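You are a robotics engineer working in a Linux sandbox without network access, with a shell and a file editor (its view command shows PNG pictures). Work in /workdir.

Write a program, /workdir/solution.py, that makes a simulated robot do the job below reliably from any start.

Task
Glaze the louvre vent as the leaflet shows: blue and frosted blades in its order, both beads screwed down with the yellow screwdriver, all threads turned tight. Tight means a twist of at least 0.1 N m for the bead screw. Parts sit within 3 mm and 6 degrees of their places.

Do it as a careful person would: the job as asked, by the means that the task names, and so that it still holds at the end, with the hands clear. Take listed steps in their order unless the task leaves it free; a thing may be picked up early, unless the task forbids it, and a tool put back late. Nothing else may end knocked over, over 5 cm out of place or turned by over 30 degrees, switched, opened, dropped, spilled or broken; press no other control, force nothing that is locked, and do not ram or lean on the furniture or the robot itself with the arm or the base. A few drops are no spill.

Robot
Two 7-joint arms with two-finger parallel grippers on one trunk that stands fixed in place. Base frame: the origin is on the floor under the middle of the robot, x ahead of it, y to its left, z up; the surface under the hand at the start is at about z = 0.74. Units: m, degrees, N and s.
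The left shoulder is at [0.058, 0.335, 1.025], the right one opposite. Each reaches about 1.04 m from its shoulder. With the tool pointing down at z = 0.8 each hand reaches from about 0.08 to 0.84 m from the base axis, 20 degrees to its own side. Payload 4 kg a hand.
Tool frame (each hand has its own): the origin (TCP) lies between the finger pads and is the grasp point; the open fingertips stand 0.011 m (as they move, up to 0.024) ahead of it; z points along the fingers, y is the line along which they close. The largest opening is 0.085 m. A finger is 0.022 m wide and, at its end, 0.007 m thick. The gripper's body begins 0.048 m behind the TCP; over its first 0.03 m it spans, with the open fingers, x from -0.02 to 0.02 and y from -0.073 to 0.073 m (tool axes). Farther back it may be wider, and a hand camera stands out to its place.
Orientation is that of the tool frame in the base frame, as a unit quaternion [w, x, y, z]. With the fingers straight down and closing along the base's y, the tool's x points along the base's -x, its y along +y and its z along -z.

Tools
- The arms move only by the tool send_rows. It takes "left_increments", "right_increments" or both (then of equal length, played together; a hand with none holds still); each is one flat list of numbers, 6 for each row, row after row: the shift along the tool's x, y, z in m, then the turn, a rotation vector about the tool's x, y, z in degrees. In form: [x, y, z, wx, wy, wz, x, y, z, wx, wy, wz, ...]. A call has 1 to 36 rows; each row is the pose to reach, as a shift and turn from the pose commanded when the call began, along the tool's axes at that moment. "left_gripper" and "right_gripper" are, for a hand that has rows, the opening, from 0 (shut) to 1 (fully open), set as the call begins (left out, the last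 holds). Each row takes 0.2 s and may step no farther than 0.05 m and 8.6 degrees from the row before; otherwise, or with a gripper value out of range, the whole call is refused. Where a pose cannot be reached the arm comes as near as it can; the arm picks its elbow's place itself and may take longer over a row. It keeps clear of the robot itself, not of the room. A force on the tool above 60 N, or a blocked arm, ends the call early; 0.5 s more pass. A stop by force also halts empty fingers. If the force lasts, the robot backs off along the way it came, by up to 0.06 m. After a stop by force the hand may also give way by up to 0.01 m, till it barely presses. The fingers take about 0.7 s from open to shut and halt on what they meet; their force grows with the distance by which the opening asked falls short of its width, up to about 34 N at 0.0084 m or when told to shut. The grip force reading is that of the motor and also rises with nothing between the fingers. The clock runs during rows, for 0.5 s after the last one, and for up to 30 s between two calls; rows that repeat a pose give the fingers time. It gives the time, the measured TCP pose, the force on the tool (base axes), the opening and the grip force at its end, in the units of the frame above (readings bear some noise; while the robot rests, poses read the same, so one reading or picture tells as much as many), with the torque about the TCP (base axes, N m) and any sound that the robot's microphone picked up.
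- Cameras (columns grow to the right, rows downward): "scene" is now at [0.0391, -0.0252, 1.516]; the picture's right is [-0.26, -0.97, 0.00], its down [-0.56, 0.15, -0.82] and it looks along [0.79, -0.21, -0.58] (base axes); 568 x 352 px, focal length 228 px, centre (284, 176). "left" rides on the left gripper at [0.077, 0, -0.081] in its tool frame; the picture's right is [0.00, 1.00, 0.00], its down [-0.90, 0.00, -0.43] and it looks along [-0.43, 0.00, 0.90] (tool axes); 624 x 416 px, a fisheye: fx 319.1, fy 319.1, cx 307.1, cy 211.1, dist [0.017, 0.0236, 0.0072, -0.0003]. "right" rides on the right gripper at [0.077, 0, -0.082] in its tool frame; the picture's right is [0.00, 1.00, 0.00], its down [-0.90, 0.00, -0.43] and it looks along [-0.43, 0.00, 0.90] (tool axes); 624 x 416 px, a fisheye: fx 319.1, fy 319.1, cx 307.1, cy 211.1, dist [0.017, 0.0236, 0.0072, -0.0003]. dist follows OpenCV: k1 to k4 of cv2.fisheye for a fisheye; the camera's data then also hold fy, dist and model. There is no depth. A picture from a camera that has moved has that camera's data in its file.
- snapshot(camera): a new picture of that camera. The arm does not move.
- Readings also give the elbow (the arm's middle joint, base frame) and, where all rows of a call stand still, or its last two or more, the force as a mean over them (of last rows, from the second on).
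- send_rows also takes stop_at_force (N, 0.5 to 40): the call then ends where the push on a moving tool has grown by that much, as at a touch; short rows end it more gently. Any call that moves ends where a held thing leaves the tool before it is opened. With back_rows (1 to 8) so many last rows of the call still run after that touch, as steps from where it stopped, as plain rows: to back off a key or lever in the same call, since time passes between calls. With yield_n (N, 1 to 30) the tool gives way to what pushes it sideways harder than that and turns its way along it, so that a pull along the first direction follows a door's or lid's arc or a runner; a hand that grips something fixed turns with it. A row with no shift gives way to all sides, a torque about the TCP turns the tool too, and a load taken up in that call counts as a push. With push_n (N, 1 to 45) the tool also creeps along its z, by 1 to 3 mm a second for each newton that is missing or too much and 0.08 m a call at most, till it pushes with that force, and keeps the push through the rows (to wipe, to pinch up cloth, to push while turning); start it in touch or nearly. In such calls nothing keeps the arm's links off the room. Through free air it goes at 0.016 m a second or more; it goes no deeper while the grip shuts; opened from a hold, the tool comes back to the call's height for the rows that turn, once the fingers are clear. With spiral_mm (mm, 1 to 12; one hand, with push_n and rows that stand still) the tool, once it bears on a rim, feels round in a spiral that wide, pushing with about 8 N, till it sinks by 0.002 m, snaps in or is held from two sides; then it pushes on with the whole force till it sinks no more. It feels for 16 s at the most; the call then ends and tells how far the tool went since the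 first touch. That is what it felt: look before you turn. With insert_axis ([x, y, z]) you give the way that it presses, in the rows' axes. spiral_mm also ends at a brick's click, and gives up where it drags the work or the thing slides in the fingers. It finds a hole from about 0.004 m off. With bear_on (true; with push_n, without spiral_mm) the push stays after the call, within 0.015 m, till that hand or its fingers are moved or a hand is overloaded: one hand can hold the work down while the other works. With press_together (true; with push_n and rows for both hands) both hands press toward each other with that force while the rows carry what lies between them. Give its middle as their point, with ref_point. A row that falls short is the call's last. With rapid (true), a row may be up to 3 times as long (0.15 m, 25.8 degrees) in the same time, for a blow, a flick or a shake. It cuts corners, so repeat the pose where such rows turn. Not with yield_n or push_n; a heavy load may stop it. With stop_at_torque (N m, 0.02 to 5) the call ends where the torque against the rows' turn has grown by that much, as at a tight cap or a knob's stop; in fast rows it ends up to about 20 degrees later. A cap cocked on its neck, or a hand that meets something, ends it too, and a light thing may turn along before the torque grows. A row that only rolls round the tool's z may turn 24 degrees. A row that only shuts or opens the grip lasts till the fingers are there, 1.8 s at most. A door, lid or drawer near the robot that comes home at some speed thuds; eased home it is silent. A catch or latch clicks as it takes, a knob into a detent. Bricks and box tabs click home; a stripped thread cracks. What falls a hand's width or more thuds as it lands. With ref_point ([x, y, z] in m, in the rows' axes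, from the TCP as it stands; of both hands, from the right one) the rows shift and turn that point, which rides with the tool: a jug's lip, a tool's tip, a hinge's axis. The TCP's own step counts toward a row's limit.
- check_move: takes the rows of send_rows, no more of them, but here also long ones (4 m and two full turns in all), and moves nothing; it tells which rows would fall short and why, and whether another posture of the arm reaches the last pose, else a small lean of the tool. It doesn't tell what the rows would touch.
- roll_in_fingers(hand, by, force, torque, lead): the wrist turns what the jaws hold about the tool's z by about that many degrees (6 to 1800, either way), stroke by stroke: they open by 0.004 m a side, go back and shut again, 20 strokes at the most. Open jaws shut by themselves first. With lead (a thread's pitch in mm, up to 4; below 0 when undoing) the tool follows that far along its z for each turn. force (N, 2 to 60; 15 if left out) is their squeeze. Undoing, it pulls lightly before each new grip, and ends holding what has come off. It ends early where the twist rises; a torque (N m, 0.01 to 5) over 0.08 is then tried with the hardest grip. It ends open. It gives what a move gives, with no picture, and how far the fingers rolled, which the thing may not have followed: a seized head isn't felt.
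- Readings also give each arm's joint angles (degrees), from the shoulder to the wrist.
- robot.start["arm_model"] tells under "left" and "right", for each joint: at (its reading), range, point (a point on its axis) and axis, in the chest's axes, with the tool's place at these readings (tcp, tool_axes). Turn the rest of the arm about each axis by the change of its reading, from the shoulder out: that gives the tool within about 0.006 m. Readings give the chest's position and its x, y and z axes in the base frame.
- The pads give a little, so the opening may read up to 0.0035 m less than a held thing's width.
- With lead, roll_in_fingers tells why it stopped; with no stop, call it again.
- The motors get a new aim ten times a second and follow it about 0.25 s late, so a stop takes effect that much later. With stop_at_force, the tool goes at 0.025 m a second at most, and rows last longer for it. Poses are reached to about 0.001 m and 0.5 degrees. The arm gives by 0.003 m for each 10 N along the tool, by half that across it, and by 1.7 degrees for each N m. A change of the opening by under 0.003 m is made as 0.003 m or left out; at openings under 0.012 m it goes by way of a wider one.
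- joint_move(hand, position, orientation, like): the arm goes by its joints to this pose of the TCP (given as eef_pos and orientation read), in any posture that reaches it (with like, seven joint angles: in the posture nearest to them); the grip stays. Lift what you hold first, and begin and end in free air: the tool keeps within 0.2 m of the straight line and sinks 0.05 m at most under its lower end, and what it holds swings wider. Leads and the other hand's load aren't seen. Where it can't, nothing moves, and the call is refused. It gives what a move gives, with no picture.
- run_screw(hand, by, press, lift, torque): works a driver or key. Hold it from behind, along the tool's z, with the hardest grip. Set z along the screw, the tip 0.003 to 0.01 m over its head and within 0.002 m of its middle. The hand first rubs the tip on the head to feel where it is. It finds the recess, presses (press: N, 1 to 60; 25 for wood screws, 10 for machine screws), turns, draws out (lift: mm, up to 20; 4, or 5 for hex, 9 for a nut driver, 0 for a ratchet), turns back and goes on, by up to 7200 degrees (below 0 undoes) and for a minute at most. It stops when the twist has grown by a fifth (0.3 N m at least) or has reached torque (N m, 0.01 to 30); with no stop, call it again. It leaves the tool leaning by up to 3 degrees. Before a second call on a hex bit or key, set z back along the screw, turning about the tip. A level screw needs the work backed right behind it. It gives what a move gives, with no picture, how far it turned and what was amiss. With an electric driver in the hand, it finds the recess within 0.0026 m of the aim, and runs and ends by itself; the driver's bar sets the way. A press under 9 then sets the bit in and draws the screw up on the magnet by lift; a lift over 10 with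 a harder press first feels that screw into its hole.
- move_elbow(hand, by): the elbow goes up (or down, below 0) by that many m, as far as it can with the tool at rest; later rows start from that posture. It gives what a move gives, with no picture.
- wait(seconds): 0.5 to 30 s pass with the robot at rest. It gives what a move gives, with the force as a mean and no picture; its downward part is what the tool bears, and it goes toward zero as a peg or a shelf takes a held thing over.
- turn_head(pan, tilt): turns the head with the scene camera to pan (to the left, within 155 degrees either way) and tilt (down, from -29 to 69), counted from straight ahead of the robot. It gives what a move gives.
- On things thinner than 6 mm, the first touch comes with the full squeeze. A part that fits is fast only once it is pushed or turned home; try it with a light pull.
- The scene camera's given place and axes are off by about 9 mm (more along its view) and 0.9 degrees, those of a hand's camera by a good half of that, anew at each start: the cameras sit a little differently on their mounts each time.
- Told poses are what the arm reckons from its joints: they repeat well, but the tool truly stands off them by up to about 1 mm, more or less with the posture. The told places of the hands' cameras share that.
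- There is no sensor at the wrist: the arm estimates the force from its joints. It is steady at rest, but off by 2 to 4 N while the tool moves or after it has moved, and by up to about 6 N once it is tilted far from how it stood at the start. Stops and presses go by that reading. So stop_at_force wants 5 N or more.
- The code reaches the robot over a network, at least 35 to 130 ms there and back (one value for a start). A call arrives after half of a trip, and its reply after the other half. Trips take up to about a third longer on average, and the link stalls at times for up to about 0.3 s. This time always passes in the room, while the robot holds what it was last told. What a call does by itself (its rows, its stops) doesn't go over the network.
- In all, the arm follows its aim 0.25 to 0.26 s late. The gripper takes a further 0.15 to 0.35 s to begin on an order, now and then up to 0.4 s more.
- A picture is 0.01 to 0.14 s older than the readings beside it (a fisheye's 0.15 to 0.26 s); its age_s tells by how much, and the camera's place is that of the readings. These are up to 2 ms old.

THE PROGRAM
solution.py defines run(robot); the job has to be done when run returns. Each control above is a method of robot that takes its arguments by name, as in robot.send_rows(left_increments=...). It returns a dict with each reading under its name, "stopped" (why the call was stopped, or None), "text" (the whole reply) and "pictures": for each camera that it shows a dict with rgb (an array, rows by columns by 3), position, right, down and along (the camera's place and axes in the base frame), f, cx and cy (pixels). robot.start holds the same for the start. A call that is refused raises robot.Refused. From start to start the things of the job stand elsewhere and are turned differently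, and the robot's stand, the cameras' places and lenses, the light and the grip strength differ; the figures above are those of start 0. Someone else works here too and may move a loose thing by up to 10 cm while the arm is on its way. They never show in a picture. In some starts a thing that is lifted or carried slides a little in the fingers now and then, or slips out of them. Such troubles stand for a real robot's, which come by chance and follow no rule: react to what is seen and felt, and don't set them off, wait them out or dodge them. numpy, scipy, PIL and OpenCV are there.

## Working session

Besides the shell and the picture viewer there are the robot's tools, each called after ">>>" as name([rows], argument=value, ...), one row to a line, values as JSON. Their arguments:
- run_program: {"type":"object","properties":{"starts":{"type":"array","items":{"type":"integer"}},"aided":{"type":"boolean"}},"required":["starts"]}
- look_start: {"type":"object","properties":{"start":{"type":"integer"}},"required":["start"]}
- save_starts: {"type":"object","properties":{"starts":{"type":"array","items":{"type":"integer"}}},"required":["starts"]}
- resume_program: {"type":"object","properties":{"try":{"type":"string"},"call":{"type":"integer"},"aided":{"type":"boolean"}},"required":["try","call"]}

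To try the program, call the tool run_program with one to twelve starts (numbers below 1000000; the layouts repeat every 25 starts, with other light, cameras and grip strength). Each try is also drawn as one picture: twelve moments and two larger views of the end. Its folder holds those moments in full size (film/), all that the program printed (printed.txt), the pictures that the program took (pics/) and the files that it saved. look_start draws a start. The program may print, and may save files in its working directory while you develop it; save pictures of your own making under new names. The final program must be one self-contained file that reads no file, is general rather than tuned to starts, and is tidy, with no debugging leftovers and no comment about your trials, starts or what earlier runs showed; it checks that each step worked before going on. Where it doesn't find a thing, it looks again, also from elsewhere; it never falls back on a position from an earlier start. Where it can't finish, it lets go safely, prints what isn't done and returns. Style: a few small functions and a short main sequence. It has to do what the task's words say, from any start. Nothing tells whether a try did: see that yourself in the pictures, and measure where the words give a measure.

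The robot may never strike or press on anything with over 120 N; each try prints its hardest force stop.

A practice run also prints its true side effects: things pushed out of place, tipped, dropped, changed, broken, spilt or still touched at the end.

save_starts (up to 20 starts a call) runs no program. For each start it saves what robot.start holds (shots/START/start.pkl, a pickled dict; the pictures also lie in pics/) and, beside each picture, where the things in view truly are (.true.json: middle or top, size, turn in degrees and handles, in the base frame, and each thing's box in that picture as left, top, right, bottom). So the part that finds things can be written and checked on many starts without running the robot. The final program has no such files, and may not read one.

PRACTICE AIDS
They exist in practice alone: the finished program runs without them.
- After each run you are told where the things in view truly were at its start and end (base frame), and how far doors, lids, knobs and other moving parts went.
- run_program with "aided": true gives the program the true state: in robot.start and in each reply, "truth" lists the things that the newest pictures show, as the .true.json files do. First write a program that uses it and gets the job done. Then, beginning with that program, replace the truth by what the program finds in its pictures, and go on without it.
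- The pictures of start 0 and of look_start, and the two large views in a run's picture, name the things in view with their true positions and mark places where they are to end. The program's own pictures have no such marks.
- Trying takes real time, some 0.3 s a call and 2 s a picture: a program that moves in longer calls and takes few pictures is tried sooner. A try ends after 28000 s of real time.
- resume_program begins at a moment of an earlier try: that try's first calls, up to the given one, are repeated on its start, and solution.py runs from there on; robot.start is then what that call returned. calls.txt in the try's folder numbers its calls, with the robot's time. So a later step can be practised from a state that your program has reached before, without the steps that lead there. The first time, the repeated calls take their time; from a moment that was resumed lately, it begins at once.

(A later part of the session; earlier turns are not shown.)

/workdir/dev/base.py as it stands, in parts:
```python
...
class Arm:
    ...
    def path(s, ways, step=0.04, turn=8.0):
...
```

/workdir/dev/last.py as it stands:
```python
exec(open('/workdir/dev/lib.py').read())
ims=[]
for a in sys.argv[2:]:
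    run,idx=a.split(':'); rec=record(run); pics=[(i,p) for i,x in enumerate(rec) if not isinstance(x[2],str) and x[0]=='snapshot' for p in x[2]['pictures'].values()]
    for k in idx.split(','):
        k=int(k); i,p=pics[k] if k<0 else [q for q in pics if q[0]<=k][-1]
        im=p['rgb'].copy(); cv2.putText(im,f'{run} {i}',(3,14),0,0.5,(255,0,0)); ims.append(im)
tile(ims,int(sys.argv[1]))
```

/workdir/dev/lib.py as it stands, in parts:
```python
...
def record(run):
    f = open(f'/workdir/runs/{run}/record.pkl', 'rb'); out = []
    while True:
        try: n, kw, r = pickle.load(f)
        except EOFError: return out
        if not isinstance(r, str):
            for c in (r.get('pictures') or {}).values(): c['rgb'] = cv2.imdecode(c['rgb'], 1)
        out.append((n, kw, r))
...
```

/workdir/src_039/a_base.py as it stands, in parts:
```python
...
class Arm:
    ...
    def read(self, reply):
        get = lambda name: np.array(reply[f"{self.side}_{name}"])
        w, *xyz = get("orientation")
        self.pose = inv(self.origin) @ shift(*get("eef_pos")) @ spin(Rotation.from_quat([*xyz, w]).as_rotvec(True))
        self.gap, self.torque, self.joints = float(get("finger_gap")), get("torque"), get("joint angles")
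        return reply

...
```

```bash
cd /workdir; cat dev/lib.py; python dev/last.py 3 039_start172:68,80,151,155 039_start165:342,345,412,415,428; grep -B12 -m1 "tightening the far" runs/039_start165/notes.txt | cut -c1-200; grep -E "upright|TROUBLE|driver near" runs/039_start153/notes.txt | cut -c1-200
```

```text
import sys, pickle, json, time; sys.path.insert(0,'/workdir/dev')
from geo import truth, board, start, save
import glob, os
for f in sorted(glob.glob('/workdir/src/[a-g]_*.py')): exec(compile(open(f).read(), f, 'exec'))
np.set_printoptions(precision=4, suppress=True, linewidth=220)
def note(*a): print(*[round(float(x), 4) if isinstance(x, (float, np.floating)) else x for x in a])
def show(im): return np.clip(np.exp(np.nan_to_num(im)) - 10, 0, 255).astype(np.uint8)
def record(run):
    f = open(f'/workdir/runs/{run}/record.pkl', 'rb'); out = []
    while True:
        try: n, kw, r = pickle.load(f)
        except EOFError: return out
        if not isinstance(r, str):
            for c in (r.get('pictures') or {}).values(): c['rgb'] = cv2.imdecode(c['rgb'], 1)
        out.append((n, kw, r))
class Done(BaseException): pass
class Replay:
    Refused = RuntimeError
    def __init__(s, run): s.rec = record(run); s.n = 0; s.start = s.rec[0][2]
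    def __getattr__(s, name):
        def call(**kw):
            s.n += 1
            if s.n >= len(s.rec) or s.rec[s.n][0] != name: raise Done((s.n, name))
            if isinstance(s.rec[s.n][2], str): raise RuntimeError(s.rec[s.n][2])
            return s.rec[s.n][2]
        return call
def tile(ims, n, name='/workdir/pics/b.png'):
    h = max(i.shape[0] for i in ims); w = max(i.shape[1] for i in ims)
    ims = [np.pad(i, ((0, h - i.shape[0]), (0, w - i.shape[1]), (0, 0))) for i in ims]
    while len(ims) % n: ims.append(ims[0] * 0)
    save(name, np.vstack([np.hstack(ims[i:i + n]) for i in range(0, len(ims), n)]))
[446|275] screw [-0.0127  0.0387 -0.056 ] 0.0554 [-0.0042  0.0584 -0.046 ] [0. 0. 1.]
[458|281] screw [-0.308  -0.1961 -0.056 ] 0.0253 [-0.2807 -0.1959 -0.058 ] [0.8471 0.4891 0.2079]
[465|287] screw [-0.1079 -0.3576 -0.056 ] 0.4273 [-0.1101 -0.3556 -0.046 ] [0. 0. 1.]
[465|287] room 0.0047
[468|289] screw near 0.7583 [-0.1099 -0.3558 -0.046 ] 0.0 [-52.1  56.1 -56.  109.6 111.5  28.6 -76.1]
[478|297] aim right 0.9993 [-0.0832 -0.0006  0.01  ] 0.4489 [ 0.     -0.0022  0.    ] [ -8.7  51.5 -57.2 104.3 101.   46.5 -93.4]
[481|300] aim left 0.9542 [-0.0812  0.      0.01  ] 0.5908 [-0.0794  0.0001  0.0156] [   3.3   53.8   -9.7  102.4 -114.2   53.    79.4]
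[484|302] screw down [ 0.      0.0005 -0.0077] 0.0108
[488|306] screw in [-0.001  0.008 -0.   ]
[496|310] driver 0.6272 0.5533 0.1193 [-0.05  -0.359 -0.049] 0.0
[509|313] driver near 0.5104 [-0.0475 -0.3585 -0.049 ] 0.0 [-26.   71.1 -67.3  38.6  60.9  91.4 171.2]
[515|317] STOP stopped in row 4 (right hand): the held thing left the tool; the commanded pose is now the measured one
[515|317] TROUBLE tightening the far screw stopped in row 4 (right hand): the held thing left the tool; the commanded pose is now the measured one
[369|223] TROUBLE near bead stopped in row 4 (right hand): the held thing left the tool; the commanded pose is now the measured one
[523|328] driver near 0.4511 [-0.0455 -0.359  -0.049 ] 1.0 [-26.   71.2 -67.2  38.2  60.9  91.5 170.9]
[530|332] TROUBLE tightening the far screw stopped in row 4 (right hand): the held thing left the tool; the commanded pose is now the measured one
[557|341] driver near 0.4621 [-0.047  -0.3643 -0.049 ] 5.0 [  -4.2   60.3   24.5   41.7  -21.4   81.  -155.4]
[564|345] TROUBLE tightening the far screw stopped in row 4 (right hand): the held thing left the tool; the commanded pose is now the measured one
[590|354] driver near 0.5124 [-0.0566 -0.3808 -0.049 ] 4.0 [  -5.7   59.4   23.8   43.8  -20.8   80.1 -154.1]
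[599|359] TROUBLE tightening the far screw stopped in row 12 (right hand): the held thing left the tool; the commanded pose is now the measured one
[617|368] driver near 0.5599 [-0.0289 -0.387  -0.049 ] 86.0 [-20.3  69.5 -39.5  25.6  36.5  90.  -87.8]
[632|375] upright [-48.1  50.8 -39.5 112.1  33.  -54.4  12.6]
```

View /workdir/pics/b.png

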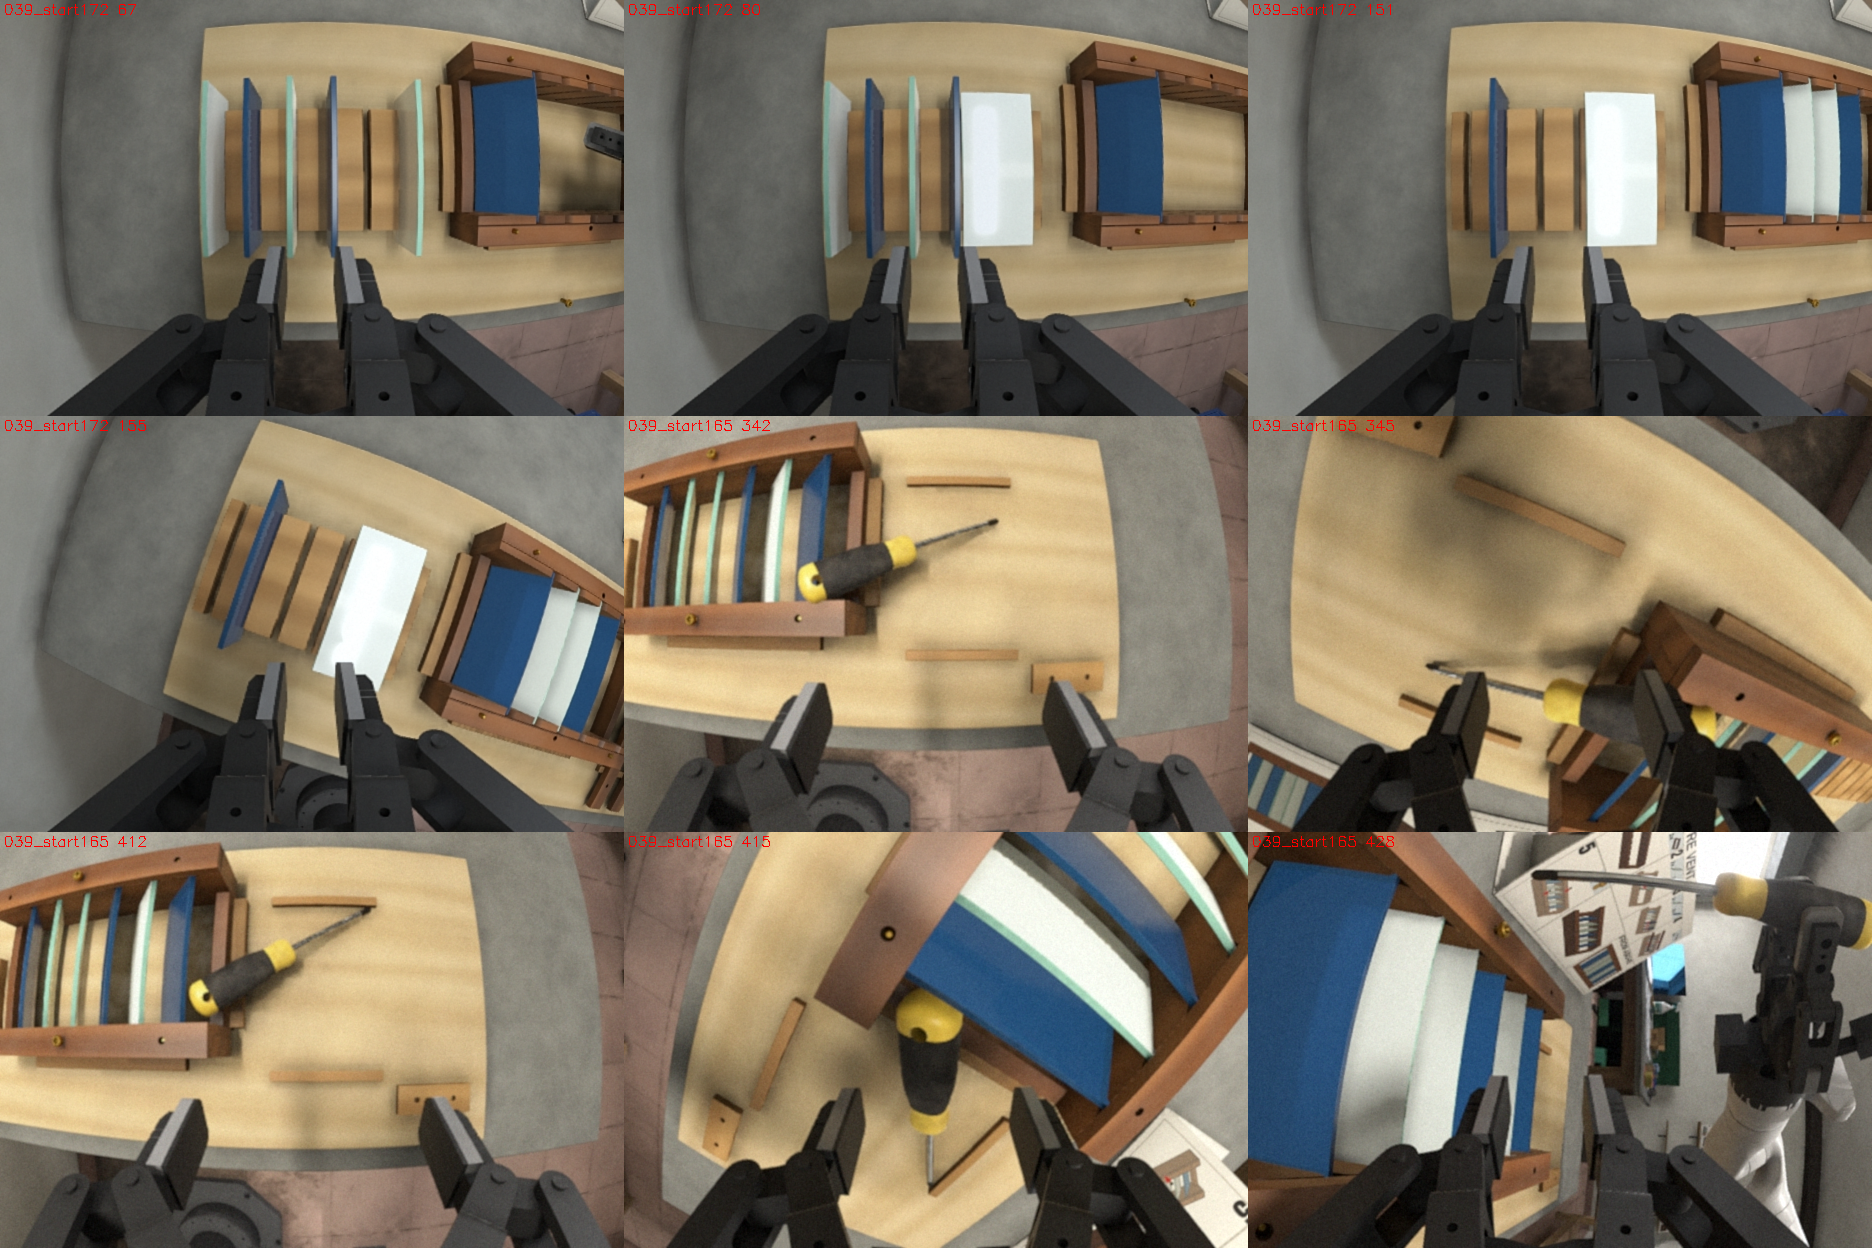

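```bash
cd /workdir; cat dev/slips.py; python dev/slips.py 027 028 029 034 036 039 2>&1 | cut -c1-200 | head -80
```

```text
import pickle,glob,sys,re,numpy as np
np.set_printoptions(precision=3,suppress=True,linewidth=200)
for d in sorted(sum([glob.glob(f'/workdir/runs/{p}*') for p in sys.argv[1:]],[])):
    t=open(d+'/notes.txt').read()
    xs=re.findall(r'\] see .*?\] \[.*?\] \[\s*(-[\d.]+)',t)
    gaps=re.findall(r'twist .* (0\.0\d+)\n',t)
    if 'left the tool' not in t:
        continue
    f=open(d+'/record.pkl','rb'); rec=[]
    try:
        while True: rec.append(pickle.load(f))
    except EOFError: pass
    m=re.search(r'calibrate right.*\] \[\s*(\S+)\s+(\S+)',t); o=np.array([float(m.group(1)),float(m.group(2)),0.819])
    for m in re.finditer(r'\|(\d+)\] TROUBLE (.*?) stopped.*\((\w+) hand\): the held',t):
        i=int(m.group(1)); s=m.group(3)
        if m.group(2).startswith(('blade')) and s=='left': continue
        j=max(k for k in range(i) if not isinstance(rec[k][2],str) and rec[k][0]!='snapshot')
        print(d[-8:], i, m.group(2)[:24], rec[i][0][:5], np.array(rec[j][2][s+'_eef_pos'])-o, '->', np.array(rec[i][2][s+'_eef_pos'])-o, rec[i][2].get('heard',''))
_start42 195 far bead send_ [-0.088 -0.215 -0.027] -> [-0.088 -0.215  0.082] 
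_start42 236 near bead send_ [-0.089 -0.275 -0.028] -> [-0.088 -0.275  0.104] thud
_start50 182 far bead send_ [-0.088 -0.216 -0.027] -> [-0.087 -0.217  0.061] 
_start58 227 near bead send_ [-0.087 -0.275 -0.027] -> [-0.087 -0.275  0.083] 
_start58 505 tightening the far screw send_ [-0.046 -0.353 -0.038] -> [-0.046 -0.353  0.042] 
_start70 205 near bead send_ [-0.087 -0.276 -0.028] -> [-0.088 -0.275  0.05 ] 
_start91 207 near bead send_ [-0.088 -0.276 -0.027] -> [-0.089 -0.275  0.103] thud
_start96 218 near bead send_ [-0.088 -0.274 -0.028] -> [-0.089 -0.274  0.06 ] 
start110 205 near bead send_ [-0.088 -0.275 -0.026] -> [-0.088 -0.275  0.05 ] 
start110 223 near bead send_ [-0.09  -0.277 -0.027] -> [-0.089 -0.277  0.051] 
start114 249 far screw send_ [-0.081 -0.316 -0.027] -> [-0.081 -0.315  0.075] thud
start123 312 tightening the far screw send_ [-0.046 -0.36  -0.038] -> [-0.046 -0.358  0.042] 
start131 304 tightening the far screw send_ [-0.047 -0.36  -0.037] -> [-0.047 -0.36   0.043] 
start132 308 near screw send_ [-0.185 -0.429  0.25 ] -> [-0.184 -0.429  0.249] thud
start132 444 near screw joint [-0.081 -0.3    0.25 ] -> [-0.132 -0.37   0.246] thud
start138 628 putting the screwdriver  send_ [-0.092 -0.408 -0.038] -> [-0.092 -0.409  0.043] 
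start138 645 putting the screwdriver  send_ [-0.104 -0.415 -0.038] -> [-0.104 -0.414  0.042] 
start143 384 tightening the far screw send_ [-0.046 -0.36   0.042] -> [-0.029 -0.301  0.165] 
start153 223 near bead send_ [-0.088 -0.275 -0.027] -> [-0.088 -0.275  0.05 ] 
start153 332 tightening the far screw send_ [-0.047 -0.359 -0.038] -> [-0.047 -0.359  0.043] 
start153 345 tightening the far screw send_ [-0.048 -0.365 -0.038] -> [-0.049 -0.365  0.043] 
start153 359 tightening the far screw send_ [-0.058 -0.381  0.042] -> [-0.057 -0.381  0.042] 
start165 317 tightening the far screw send_ [-0.046 -0.359 -0.038] -> [-0.046 -0.359  0.041] 
start165 334 tightening the far screw send_ [-0.018 -0.33   0.23 ] -> [ 0.022 -0.187  0.234] thud
start174 397 near screw send_ [-0.063 -0.258  0.074] -> [-0.063 -0.258  0.074] thud
```

```bash
cd /workdir; for r in 027 028 029 034 036 039; do for d in runs/${r}_*; do n=$(grep -c "TROUBLE blade.*left the tool" $d/notes.txt); m=$(grep "TROUBLE" $d/notes.txt | grep -vc "left the tool"); [ $n != 0 -o $m != 0 ] && { echo -n "$(basename $d) bladeslips=$n: "; grep "TROUBLE" $d/notes.txt | grep -v "left the tool" | sed 's/.*TROUBLE //' | cut -c1-70 | uniq -c | tr '\n' ';' | tr -s ' '; echo; }; done; done; grep -h "TROUBLE blade.*left the tool" runs/0{27,28,29,34,36,39}*/notes.txt | sed 's/.*stopped//' | cut -c1-30 | sort | uniq -c
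```

```text
027_start33 bladeslips=1:  1 reading the leaflet the left camera's views of the frame disagree; 1 near screw the screw is no longer where it was;
027_start42 bladeslips=1:  1 near screw the right hand cannot reach its place;
027_start45 bladeslips=0:  1 blade 1 the blade does not go into its slots; 4 blade 1 the blade and the frame cannot be made out; 1 blade 1 the blade does not go into its slots;
027_start48 bladeslips=0:  1 near screw the screw does not go into its hole;
028_start51 bladeslips=0:  1 far screw the right hand does not hold the screw;
028_start56 bladeslips=0:  6 far bead the bead is no longer where it was;
028_start58 bladeslips=0:  1 tightening the far screw the screwdriver's tip cannot be made out;
028_start66 bladeslips=2:  1 tightening the far screw the screwdriver's tip cannot be made out;
028_start67 bladeslips=1:  1 tightening the near screw the screwdriver's tip cannot be made out;
028_start71 bladeslips=3:  1 far screw the screw is no longer where it was; 1 far screw the right hand does not hold the screw; 4 far screw the screw is no longer where it was;
028_start73 bladeslips=1:  1 tightening the near screw the screwdriver's tip cannot be made out;
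029_start77 bladeslips=0:  1 near screw the screw is no longer where it was; 5 near screw the right hand cannot reach its place;
029_start80 bladeslips=1: 
029_start83 bladeslips=1: 
029_start96 bladeslips=1:  1 tightening the far screw the screwdriver's tip cannot be made out;
034_start105 bladeslips=1:  1 near bead the bead cannot be made out in the hand;
034_start110 bladeslips=0:  1 far screw the screw is no longer where it was; 1 tightening the far screw row 1 steps farther than a row can; nothing m;
034_start114 bladeslips=1: 
034_start120 bladeslips=0:  1 near screw the screw is no longer where it was;
034_start123 bladeslips=0:  1 tightening the far screw the right hand does not hold the screwdriver; 4 tightening the far screw the screwdriver is no longer where it was;
036_start131 bladeslips=0:  6 tightening the near screw the right hand does not hold the screwdriver;
036_start132 bladeslips=2:  3 near screw the right hand cannot reach its place; 1 near screw the right hand does not hold the screw;
036_start138 bladeslips=1: 
036_start143 bladeslips=1:  1 reading the leaflet stopped (left hand): the arm was blocked (upper ar; 1 near screw the screw is no longer where it was; 5 tightening the far screw the right hand cannot reach its place;
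039_start151 bladeslips=0:  1 tightening the near screw the handle has crept too far through the jaw;
039_start157 bladeslips=0:  1 near screw the right hand cannot reach its place;
039_start163 bladeslips=0:  1 far bead the bead does not go onto its pins;
039_start165 bladeslips=0:  5 tightening the far screw the right hand does not hold the screwdriver; 1 tightening the far screw the screwdriver's tip cannot be made out;
039_start172 bladeslips=1:  8 blade 5 no frosted blade is in sight;
039_start174 bladeslips=0:  1 far screw the screw is no longer where it was;
     19  in row 5 (left hand): the hel
```

```bash
cd /workdir; grep -B14 -A12 "TROUBLE near screw" runs/039_start157/notes.txt | cut -c1-200; echo; grep -B22 -A8 "TROUBLE far bead" runs/039_start163/notes.txt | grep -v STOP | cut -c1-170;  grep -E "bead down|holes|bead held|bead seat|bead near" runs/039_start163/notes.txt | cut -c1-120
```

```text
[440|269] screw [-0.0081 -0.1134 -0.056 ] 0.1275 [-0.0172 -0.0992 -0.073 ] [ 0.9633 -0.1699  0.2079]
[445|273] screw [-0.0103 -0.0669 -0.056 ] 0.1295 [ 0.0177 -0.0639 -0.058 ] [0.9781 0.     0.2079]
[452|277] screw [-0.2934 -0.0067 -0.056 ] 0.0994 [-0.2754  0.0184 -0.058 ] [-0.1699  0.9633  0.2079]
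[460|283] screw [-0.2585 -0.5038 -0.056 ] 0.0587 [-0.258  -0.4825 -0.073 ] [0.4891 0.8471 0.2079]
[466|287] screw [-0.1318 -0.4292 -0.056 ] 0.6387 [-0.1321 -0.4393 -0.073 ] [-0.1699 -0.9633  0.2079]
[466|287] room 0.0104
[478|290] screw near 0.678 [-0.1347 -0.4368 -0.073 ] -97.0 [ -37.3   53.3  -36.9   81.8   35.1   56.6 -108.5]
[491|296] REFUSED joint_move it found no way there; nothing moved
[499|300] EXTRA [('right hand out of reach, approached as far as the arm can', 'row 3 (row 3: joint 2, 5 at its end (1 is at the shoulder); short by 0.025 m and 1.0 degrees)')]
[499|300] MISS right [-0.0182 -0.0545 -0.0125] [-0.6288  0.6752 -0.3584] [ -47.   126.1 -104.7  137.8  175.4   81.6  -51.6]
[500|301] EXTRA [('right hand out of reach, approached as far as the arm can', 'row 1 (row 1: joint 2, 5 at its end (1 is at the shoulder); short by 0.021 m and 1.0 degrees)')]
[500|301] MISS right [-0.0168 -0.0471 -0.0093] [-1.1291  1.1702 -0.3473] [ -45.9  125.7 -104.6  138.4  175.1   83.   -52.1]
[501|302] EXTRA [('right hand out of reach, approached as far as the arm can', 'row 1 (row 1: joint 2, 5 at its end (1 is at the shoulder); short by 0.019 m and 1.0 degrees)')]
[501|302] MISS right [-0.0158 -0.0404 -0.0074] [-1.2595  1.677  -0.0499] [ -44.3  126.1 -105.3  139.   175.4   85.   -51.7]
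[501|302] TROUBLE near screw the right hand cannot reach its place
[524|309] STOP stopped in row 7 (right hand): the force on the tool changed by as much as was asked; the commanded pose now l
[536|314] head 0.0291 [-0.006   0.0008  0.    ]
[536|314] screw in None
[542|320] driver 0.638 0.4082 0.1455 [-0.048 -0.36  -0.049] 0.0
[547|323] EXTRA [('right hand out of reach, approached as far as the arm can', 'row 5 (row 5: joint 4 at its end (1 is at the shoulder); short by 0.018 m and 2.0 degrees)')]
[547|323] MISS right [-0.0162  0.0099 -0.003 ] [-1.4619  0.18   -1.0094] [   9.1   20.5  -34.7  144.8   81.4   40.3 -113. ]
[548|324] EXTRA [('right hand out of reach, approached as far as the arm can', 'row 1 (row 1: joint 4 at its end (1 is at the shoulder); short by 0.017 m and 2.0 degrees)')]
[548|324] MISS right [-0.0145  0.0085 -0.003 ] [-1.3194  0.245  -0.6107] [  -2.5   25.4  -51.   144.7   82.    49.  -114.7]
[549|325] EXTRA [('right hand out of reach, approached as far as the arm can', 'row 1 (row 1: joint 4 at its end (1 is at the shoulder); short by 0.015 m and 1.0 degrees)')]
[549|325] MISS right [-0.0122  0.0071 -0.0026] [-1.3194  0.245  -0.6107] [ -11.6   34.   -67.5  145.    82.4   61.6 -117.8]
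[550|327] EXTRA [('right hand out of reach, approached as far as the arm can', 'row 1 (row 1: joint 4 at its end (1 is at the shoulder); short by 0.014 m and 7.0 degrees)')]
[550|327] MISS right [-0.0199  0.0668  0.0137] [31.2326  0.2242 14.7058] [ -11.5   34.   -67.5  145.    82.4   61.6 -117.8]

[362|211] bead down [0.0018 0.0017 0.0113] [-0.12  0.16 -0.06] [  0.7  78.8 -69.4  25.9  45.3  72.5  71. ]
[364|213] bead down [-0.0007 -0.0013  0.0056] [-0.11  0.1  -0.22] [ -1.2  78.5 -69.1  30.1  45.1  69.7  69.9]
[366|215] bead down [-0.0018  0.0014  0.0103] [ 0.1   0.08 -0.02] [ -1.   78.1 -68.8  30.1  44.6  69.9  69.8]
[369|217] bead down [ 0.0007 -0.0014  0.0106] [ 0.19  0.   -0.14] [ -0.4  78.3 -68.4  28.2  44.1  71.   70.3]
[372|219] bead down [0.0013 0.0021 0.0107] [ 0.14  0.04 -0.08] [  0.4  78.2 -67.8  27.2  44.   71.3  70.8]
[374|221] bead down [-0.0006 -0.0019  0.0057] [ 0.07  0.   -0.09] [ -1.1  78.1 -67.5  30.2  43.7  69.5  70.1]
[376|223] bead down [0.0007 0.0008 0.0106] [-0.01 -0.06  0.03] [  0.3  78.1 -67.2  27.2  43.   71.5  70.8]
[379|225] bead down [-0.0013 -0.002   0.007 ] [ 0.32 -0.12 -0.1 ] [ -1.1  77.9 -66.9  29.9  42.6  69.7  70.9]
[381|227] bead down [-0.0015  0.0022  0.0103] [ 0.01 -0.06 -0.12] [ -0.3  77.5 -66.2  29.7  42.6  69.8  69.9]
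[384|229] bead down [ 0.0006 -0.0024  0.0099] [-0.15 -0.36 -0.25] [ -0.1  78.  -66.2  27.5  41.8  71.2  71.2]
[386|231] bead down [0.0015 0.0027 0.0108] [-0.08 -0.11 -0.13] [  0.2  77.8 -65.9  27.8  41.6  70.4  71. ]
[386|231] TROUBLE far bead the bead does not go onto its pins
[415|247] bead seat 1 0.9129 [ 0.001  -0.0005 -0.0084] 0.028
[420|249] bead -0.2 0.4248 [-0.0246 -0.2157 -0.046 ] 0.4186
[422|251] bead near 0.9919 [-0.0245 -0.2156 -0.0459] 0.1945 [ -7.   38.1 -32.7 100.1  54.6  32.1 -59.3]
[432|257] bead held 0.6098 [ 0.0004 -0.0009  0.0005] [ 0.0607 -5.9998 -1.1578]
[437|259] bead held 0.5651 [0.0001 0.     0.    ] [ 0.  0. -0.]
[437|259] holes 12 0.9988 [ 0.001   0.0012 -0.0004] 0.1492
[441|262] bead down [ 0.0005 -0.0006 -0.0025] [ 0.27 -0.21 -0.14] [  2.7  76.  -65.5  30.3  50.8  71.1  64.6]
[329|192] bead near 0.9918 [-0.0249 -0.2154 -0.0457] 0.0562 [ -6.2  37.7 -31.8 100.7  54.9  31.5 -60.4]
[340|198] bead held 0.6377 [ 0.0004 -0.0007  0.0038] [-0.0046  2.     -0.2647]
[347|200] bead held 0.4946 [-0.0002 -0.     -0.    ] [-0. -0. -0.]
[347|200] holes 10 0.9993 [ 0.0006  0.0013 -0.0007] 0.1492
[351|203] bead down [-0.0006 -0.0008  0.0091] [-0.05 -0.04 -0.04] [ -0.1  78.7 -70.6  27.9  47.1  71.9  69.8]
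[354|205] bead down [-0.0007 -0.0012  0.0077] [-0.02 -0.26 -0.17] [ -1.1  78.7 -70.6  29.6  46.5  70.5  69.7]
[356|207] bead down [0.0005 0.0015 0.0108] [ 0.2  -0.12  0.02] [ -0.6  78.6 -70.3  28.7  46.1  70.8  70. ]
[359|209] bead down [-0.0011 -0.0009  0.0058] [ 0.17 -0.08  0.02] [ -1.3  78.4 -69.6  30.6  46.1  69.6  68.9]
[362|211] bead down [0.0018 0.0017 0.0113] [-0.12  0.16 -0.06] [  0.7  78.8 -69.4  25.9  45.3  72.5  71. ]
[364|213] bead down [-0.0007 -0.0013  0.0056] [-0.11  0.1  -0.22] [ -1.2  78.5 -69.1  30.1  45.1  69.7  69.9]
[366|215] bead down [-0.0018  0.0014  0.0103] [ 0.1   0.08 -0.02] [ -1.   78.1 -68.8  30.1  44.6  69.9  69.8]
[369|217] bead down [ 0.0007 -0.0014  0.0106] [ 0.19  0.   -0.14] [ -0.4  78.3 -68.4  28.2  44.1  71.   70.3]
[372|219] bead down [0.0013 0.0021 0.0107] [ 0.14  0.04 -0.08] [  0.4  78.2 -67.8  27.2  44.   71.3  70.8]
[374|221] bead down [-0.0006 -0.0019  0.0057] [ 0.07  0.   -0.09] [ -1.1  78.1 -67.5  30.2  43.7  69.5  70.1]
[376|223] bead down [0.0007 0.0008 0.0106] [-0.01 -0.06  0.03] [  0.3  78.1 -67.2  27.2  43.   71.5  70.8]
[379|225] bead down [-0.0013 -0.002   0.007 ] [ 0.32 -0.12 -0.1 ] [ -1.1  77.9 -66.9  29.9  42.6  69.7  70.9]
[381|227] bead down [-0.0015  0.0022  0.0103] [ 0.01 -0.06 -0.12] [ -0.3  77.5 -66.2  29.7  42.6  69.8  69.9]
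[384|229] bead down [ 0.0006 -0.0024  0.0099] [-0.15 -0.36 -0.25] [ -0.1  78.  -66.2  27.5  41.8  71.2  71.2]
[386|231] bead down [0.0015 0.0027 0.0108] [-0.08 -0.11 -0.13] [  0.2  77.8 -65.9  27.8  41.6  70.4  71. ]
[415|247] bead seat 1 0.9129 [ 0.001  -0.0005 -0.0084] 0.028
[422|251] bead near 0.9919 [-0.0245 -0.2156 -0.0459] 0.1945 [ -7.   38.1 -32.7 100.1  54.6  32.1 -59.3]
[432|257] bead held 0.6098 [ 0.0004 -0.0009  0.0005] [ 0.0607 -5.9998 -1.1578]
[437|259] bead held 0.5651 [0.0001 0.     0.    ] [ 0.  0. -0.]
[437|259] holes 12 0.9988 [ 0.001   0.0012 -0.0004] 0.1492
[441|262] bead down [ 0.0005 -0.0006 -0.0025] [ 0.27 -0.21 -0.14] [  2.7  76.  -65.5  30.3  50.8  71.1  64.6]
[445|266] bead seat 1 0.9905 [-0.0004 -0.0002  0.0007] -0.056
[455|274] bead near 0.9927 [-0.0266 -0.2767 -0.0458] -0.1394 [-15.2  37.1 -33.4 102.4  52.9  29.1 -52. ]
[465|280] bead held 0.805 [-0.0001 -0.0003  0.0001] [-0.0007  1.     -0.0794]
[471|282] bead held 0.5811 [0.0004 0.     0.    ] [ 0.  0. -0.]
[471|282] holes 0 0.999 [-0.0002 -0.0009  0.0002] -0.1469
[475|285] bead down [0.0002 0.0012 0.0009] [-0.05  0.02 -0.03] [-14.2  70.8 -71.9  69.2  46.8  61.9  46.2]
[479|289] bead seat -1 0.9908 [ 0.0005 -0.0007  0.0009] 0.084
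```

```bash
cd /workdir; f=$(ls shots/*/pics/*.true.json | head -1); python - <<E
import json,glob
for f in sorted(glob.glob('/workdir/shots/0/pics/*.true.json'))[:3]:
    d=json.load(open(f))
    for t in (d if isinstance(d,list) else d.get('things',[])):
        if 'driver' in str(t.get('name','')): print(t)
E
python - <<'E'
exec(open('/workdir/dev/lib.py').read())
np.set_printoptions(precision=3,suppress=True,linewidth=200)
for run,a,b in (('039_start157',289,303),):
    rec=record(run)
    for i in range(a,b):
        n,kw,r=rec[i]
        if isinstance(r,str): print(i,n,r[:50],kw.get('like')); continue
        if n!='snapshot': print(i,n,r['time'],r['right_eef_pos'],r['right_joint angles'],np.round(kw.get('like',[])))
import re
for d in sorted(glob.glob('/workdir/runs/03[89]*')):
    run=os.path.basename(d); t=open(d+'/notes.txt').read()
    if not re.search(r'screw near \S+ \[.*-0.0(58|73) *\]',t): continue
    rec=record(run)
    for m in re.finditer(r'\|(\d+)\] screw near \S+ \[.*?-0.0(58|73) *\]',t):
        i=int(m.group(1)); print(run)
        for k in range(i+4,i+12):
            n,kw,r=rec[k]
            if isinstance(r,str): print('   ',k,n,r[:50]); continue
            if n!='snapshot': print('   ',k,n,r['time'],r['right_eef_pos'],r['right_joint angles'],np.round(kw.get('like',[])))
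E
```

```text
{'name': 'cross screwdriver', 'centre': [0.74, -0.41, 0.77], 'size': [0.204, 0.034, 0.031], 'yaw': 0.0, 'tilt': 0, 'foot_top_z': [0.755, 0.786], 'handles': [[0.683, -0.41, 0.77]], 'box': [-27, 235, 25, 317]}
{'name': 'cross screwdriver', 'centre': [0.74, -0.41, 0.77], 'size': [0.204, 0.034, 0.031], 'yaw': 0.0, 'tilt': 0, 'foot_top_z': [0.755, 0.786], 'handles': [[0.683, -0.41, 0.77]], 'box': [148, 229, 176, 272]}
{'name': 'cross screwdriver', 'centre': [0.74, -0.41, 0.77], 'size': [0.204, 0.034, 0.031], 'yaw': 0.0, 'tilt': 0, 'foot_top_z': [0.755, 0.786], 'handles': [[0.683, -0.41, 0.77]], 'box': [323, 204, 340, 230]}
289 send_rows 477.6 [0.5841, -0.4957, 0.8004] [-37.3, 53.3, -36.9, 81.8, 35.1, 56.6, -108.5] []
291 send_rows 478.5 [0.5837, -0.4939, 0.7861] [-37.0, 54.8, -36.8, 81.9, 36.2, 55.9, -105.8] []
292 send_rows 480.3 [0.5826, -0.4939, 0.7654] [-36.4, 56.4, -35.4, 82.6, 36.9, 53.5, -106.4] []
293 send_rows 481.7 [0.5836, -0.494, 0.7657] [-36.4, 56.4, -35.4, 82.4, 36.9, 53.6, -106.3] []
294 send_rows 484.2 [0.5826, -0.4943, 0.8924] [-38.7, 47.0, -41.3, 76.1, 31.1, 68.8, -101.7] []
295 send_rows 487.6 [0.5825, -0.4943, 0.8926] [-46.5, 55.5, -63.2, 76.2, 48.9, 77.1, -11.6] []
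296 send_rows 491.1 [0.6601, -0.3542, 0.9149] [-61.2, 100.1, -85.1, 130.5, 175.6, 61.1, -79.9] []
297 joint_move it found no way there; nothing moved [-39.31083744187487, 57.42796889293328, -35.93377020411964, 132.38522818684385, 18.120849453421272, -69.98072049417672, 30.02235379105673]
298 send_rows 494.7 [0.6591, -0.3547, 0.9142] [-61.1, 99.8, -85.0, 130.7, 175.2, 61.6, 29.9] []
299 send_rows 498.1 [0.6592, -0.3549, 0.9142] [-59.3, 117.4, -101.1, 130.7, 167.6, 65.6, -54.5] []
300 send_rows 499.4 [0.6255, -0.2853, 0.899] [-47.0, 126.1, -104.7, 137.8, 175.4, 81.6, -51.6] []
301 send_rows 500.1 [0.6213, -0.2784, 0.8982] [-45.9, 125.7, -104.6, 138.4, 175.1, 83.0, -52.1] []
302 send_rows 500.9 [0.6183, -0.2721, 0.8978] [-44.3, 126.1, -105.3, 139.0, 175.4, 85.0, -51.7] []
038_start147
    227 send_rows 459.2 [0.6724, -0.2052, 0.8937] [-4.4, 56.3, -41.7, 55.4, 34.2, 78.6, 61.0] []
    228 send_rows 461.4 [0.6724, -0.2056, 0.8937] [-0.5, 53.7, -29.8, 55.5, 24.1, 76.0, 5.1] []
    229 send_rows 465.1 [0.6641, -0.2544, 0.9144] [2.4, 50.6, -1.5, 132.7, 6.9, -81.2, 1.6] []
    230 joint_move 467.2 [0.664, -0.254, 0.9145] [-20.8, 57.6, -33.2, 131.8, 5.2, -78.5, 28.6] [-21.  58. -36. 133.   3. -79.  31.]
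    231 send_rows 468.7 [0.6035, -0.1343, 0.8842] [0.6, 67.7, -39.2, 134.8, -13.4, -101.2, 31.8] []
    232 send_rows 470.3 [0.5869, 0.045, 0.8849] [21.6, 71.0, -49.0, 114.8, -31.2, -99.9, 39.7] []
    233 send_rows 471.7 [0.5873, 0.045, 0.8641] [22.9, 73.6, -46.8, 113.5, -29.9, -101.2, 38.3] []
039_start151
    313 send_rows 521.0 [0.5054, -0.291, 0.8935] [-27.2, 38.4, -51.0, 98.3, 33.8, 59.9, 141.5] []
    314 send_rows 525.2 [0.5059, -0.2915, 0.8933] [-4.4, 29.3, -13.3, 98.9, 8.1, 52.9, 23.3] []
    315 send_rows 528.4 [0.6614, -0.2538, 0.915] [-17.3, 56.1, -29.2, 132.5, 4.1, -80.1, 24.5] []
    316 joint_move 529.5 [0.6614, -0.2539, 0.9139] [-23.0, 59.5, -37.2, 132.2, 4.0, -79.1, 32.4] [-21.  57. -36. 134.   3. -80.  31.]
    317 send_rows 531.7 [0.6029, -0.1353, 0.8851] [-1.7, 69.3, -42.4, 134.9, -12.3, -101.8, 35.3] []
    318 send_rows 533.2 [0.5864, 0.0461, 0.8834] [20.6, 73.7, -52.2, 114.0, -29.7, -102.7, 43.4] []
    319 send_rows 535.4 [0.5862, 0.0467, 0.8641] [21.2, 75.8, -50.3, 113.4, -27.9, -103.1, 41.4] []
039_start156
    277 send_rows 452.7 [0.5577, -0.2776, 0.8931] [-20.3, 42.3, -45.4, 87.7, 32.4, 63.5, 147.4] []
    278 send_rows 456.9 [0.5581, -0.278, 0.893] [1.2, 34.6, -7.4, 88.5, 5.0, 57.2, 22.2] []
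    279 send_rows 459.5 [0.7099, -0.4017, 0.9151] [-54.9, 69.0, -53.5, 119.3, 19.3, -49.9, 45.4] []
    280 joint_move 461.4 [0.7103, -0.4024, 0.9154] [-44.0, 58.3, -34.8, 119.6, 26.6, -56.9, 23.3] [-44.  58. -36. 121.  25. -57.  24.]
    281 send_rows 462.8 [0.65, -0.2824, 0.8836] [-27.3, 65.3, -35.2, 133.4, 10.8, -82.8, 34.5] []
    282 send_rows 464.4 [0.6367, -0.1012, 0.8847] [-0.9, 70.4, -46.9, 126.4, -14.9, -96.1, 40.5] []
    283 send_rows 465.8 [0.6356, -0.1028, 0.8659] [-0.4, 72.9, -44.8, 125.9, -12.5, -97.2, 39.1] []
039_start157
    294 send_rows 484.2 [0.5826, -0.4943, 0.8924] [-38.7, 47.0, -41.3, 76.1, 31.1, 68.8, -101.7] []
    295 send_rows 487.6 [0.5825, -0.4943, 0.8926] [-46.5, 55.5, -63.2, 76.2, 48.9, 77.1, -11.6] []
    296 send_rows 491.1 [0.6601, -0.3542, 0.9149] [-61.2, 100.1, -85.1, 130.5, 175.6, 61.1, -79.9] []
    297 joint_move it found no way there; nothing moved
    298 send_rows 494.7 [0.6591, -0.3547, 0.9142] [-61.1, 99.8, -85.0, 130.7, 175.2, 61.6, 29.9] []
    299 send_rows 498.1 [0.6592, -0.3549, 0.9142] [-59.3, 117.4, -101.1, 130.7, 167.6, 65.6, -54.5] []
    300 send_rows 499.4 [0.6255, -0.2853, 0.899] [-47.0, 126.1, -104.7, 137.8, 175.4, 81.6, -51.6] []
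    301 send_rows 500.1 [0.6213, -0.2784, 0.8982] [-45.9, 125.7, -104.6, 138.4, 175.1, 83.0, -52.1] []
039_start157
    387 send_rows 624.9 [0.5802, -0.4932, 0.8944] [-37.9, 45.3, -38.7, 77.5, 28.8, 66.9, -102.9] []
    388 send_rows 628.3 [0.5803, -0.4934, 0.893] [-46.6, 54.2, -61.8, 77.4, 47.6, 75.4, -12.7] []
    389 send_rows 632.1 [0.659, -0.3546, 0.9145] [-61.3, 99.9, -85.1, 130.5, 175.2, 61.0, -79.8] []
    390 joint_move 646.6 [0.6593, -0.3551, 0.9142] [-39.3, 57.9, -34.0, 131.2, 20.2, -69.6, 28.3] [-39.  57. -36. 132.  18. -70.  30.]
    391 send_rows 648.0 [0.5994, -0.234, 0.8835] [-18.1, 69.7, -38.0, 141.5, 2.9, -99.4, 37.8] []
    392 send_rows 649.6 [0.5862, -0.0545, 0.8849] [7.7, 74.8, -52.7, 128.0, -21.4, -108.0, 42.2] []
    393 send_rows 650.9 [0.5862, -0.0547, 0.8644] [8.3, 77.1, -49.5, 127.5, -18.3, -108.6, 40.9] []
039_start163
    357 send_rows 577.4 [0.507, -0.3859, 0.8935] [-44.8, 45.8, -65.0, 97.6, 45.1, 66.9, 144.4] []
    358 send_rows 581.5 [0.5078, -0.3854, 0.8936] [-25.4, 31.6, -27.4, 98.3, 17.6, 54.2, 23.9] []
    359 send_rows 584.5 [0.6609, -0.3033, 0.9137] [-38.2, 64.8, -47.3, 132.2, 8.6, -73.0, 43.6] []
    360 joint_move 586.0 [0.6612, -0.3021, 0.9145] [-29.5, 57.6, -33.8, 132.4, 11.5, -75.0, 29.1] [-30.  58. -36. 134.  10. -76.  31.]
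    361 send_rows 587.5 [0.6009, -0.1825, 0.8839] [-8.1, 68.8, -39.0, 138.8, -5.9, -101.4, 34.4] []
    362 send_rows 589.8 [0.5864, -0.0028, 0.8849] [15.3, 73.1, -50.9, 121.4, -26.4, -105.1, 40.6] []
    363 send_rows 591.9 [0.5866, -0.0019, 0.8644] [16.1, 75.2, -49.1, 120.4, -25.1, -105.2, 39.4] []
039_start171
    277 send_rows 465.1 [0.5549, -0.2992, 0.8938] [-23.1, 42.0, -45.5, 88.2, 31.9, 63.5, 150.8] []
    278 send_rows 469.3 [0.555, -0.2995, 0.8932] [-1.0, 33.9, -6.6, 89.5, 4.1, 56.7, 23.0] []
    279 send_rows 472.2 [0.7123, -0.3538, 0.914] [-44.1, 64.4, -46.7, 121.5, 15.3, -58.6, 39.6] []
    280 joint_move 473.5 [0.7119, -0.3531, 0.9143] [-38.1, 59.1, -37.0, 121.8, 18.0, -61.2, 28.8] [-37.  58. -36. 123.  17. -62.  27.]
    281 send_rows 474.9 [0.6513, -0.234, 0.8847] [-20.8, 66.9, -38.9, 132.6, 3.7, -86.4, 36.9] []
    282 send_rows 477.3 [0.6367, -0.0544, 0.8857] [4.5, 71.5, -49.1, 121.7, -18.6, -96.0, 42.4] []
    283 send_rows 479.4 [0.6367, -0.0533, 0.8636] [5.9, 74.1, -47.2, 120.3, -17.6, -97.4, 41.5] []
039_start174
    339 send_rows 564.6 [0.7225, -0.4955, 0.8931] [-21.9, 65.1, -36.2, 31.3, 32.6, 89.1, -93.3] []
    340 send_rows 567.7 [0.7225, -0.496, 0.8929] [-23.6, 66.9, -46.3, 30.6, 41.5, 91.1, -1.9] []
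    341 send_rows 572.0 [0.7096, -0.3527, 0.9143] [-10.6, 50.8, 1.8, 123.4, 21.9, -73.2, -3.2] []
    342 joint_move 574.6 [0.709, -0.3538, 0.9146] [-37.2, 58.3, -35.2, 122.3, 18.7, -62.1, 27.0] [-37.  58. -36. 123.  17. -62.  28.]
    343 send_rows 576.0 [0.6505, -0.2329, 0.8848] [-18.8, 66.1, -37.6, 132.7, 2.1, -87.5, 35.2] []
    344 send_rows 577.6 [0.6371, -0.0521, 0.8851] [6.0, 70.8, -48.2, 120.9, -20.4, -96.2, 41.0] []
    345 send_rows 579.0 [0.6367, -0.0529, 0.8648] [6.5, 73.2, -45.9, 120.5, -17.8, -96.8, 39.6] []
039_start174
    396 send_rows 660.7 [0.7069, -0.3087, 0.893] [-11.3, 59.2, -40.0, 47.7, 33.8, 81.8, 155.6] []
    397 send_rows 662.4 [0.7073, -0.3087, 0.8934] [-9.6, 58.0, -34.1, 47.6, 28.9, 80.7, 116.4] []
    398 send_rows 664.0 [0.7074, -0.3085, 0.8932] [-9.5, 58.1, -34.1, 47.5, 28.9, 80.8, 116.5] []
    399 joint_move 665.4 [0.7076, -0.3088, 0.8936] [-9.5, 58.0, -34.1, 47.5, 28.9, 80.8, 116.4] [ 32.  41.  44.  72. -32.  60.  13.]
    400 send_rows 667.8 [0.5566, -0.3153, 1.0689] [-20.2, 30.8, -40.1, 67.8, 19.4, 87.7, 115.2] []
    401 joint_move 675.3 [0.6895, -0.3497, 0.9788] [-23.7, 40.2, -41.1, 73.6, 32.1, 58.2, -19.6] [-25.  40. -45.  74.  35.  60. -22.]
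    402 send_rows 678.1 [0.6894, -0.3498, 0.9788] [-23.7, 40.2, -41.1, 73.6, 32.1, 58.1, -19.6] []
039_start174
    422 send_rows 704.9 [0.7383, -0.3249, 0.8931] [-8.6, 64.1, -37.6, 34.2, 33.3, 87.7, -49.0] []
    423 send_rows 706.7 [0.738, -0.3249, 0.8927] [-9.4, 65.0, -42.2, 34.1, 37.6, 88.6, -1.3] []
    424 send_rows 710.7 [0.7098, -0.3545, 0.9156] [-9.2, 50.6, 4.4, 123.2, 23.1, -73.6, -6.0] []
    425 joint_move 713.2 [0.7098, -0.3536, 0.9147] [-37.0, 58.5, -35.3, 122.3, 18.0, -62.5, 27.2] [-37.  58. -36. 123.  17. -62.  28.]
    426 send_rows 714.8 [0.6489, -0.2326, 0.8846] [-19.2, 66.0, -37.6, 133.0, 2.6, -87.2, 35.4] []
    427 send_rows 716.3 [0.6368, -0.0528, 0.8844] [6.2, 70.4, -47.4, 121.1, -20.5, -95.6, 40.6] []
    428 send_rows 717.7 [0.6359, -0.0529, 0.8649] [6.4, 73.4, -46.3, 120.5, -17.9, -97.1, 39.8] []
```

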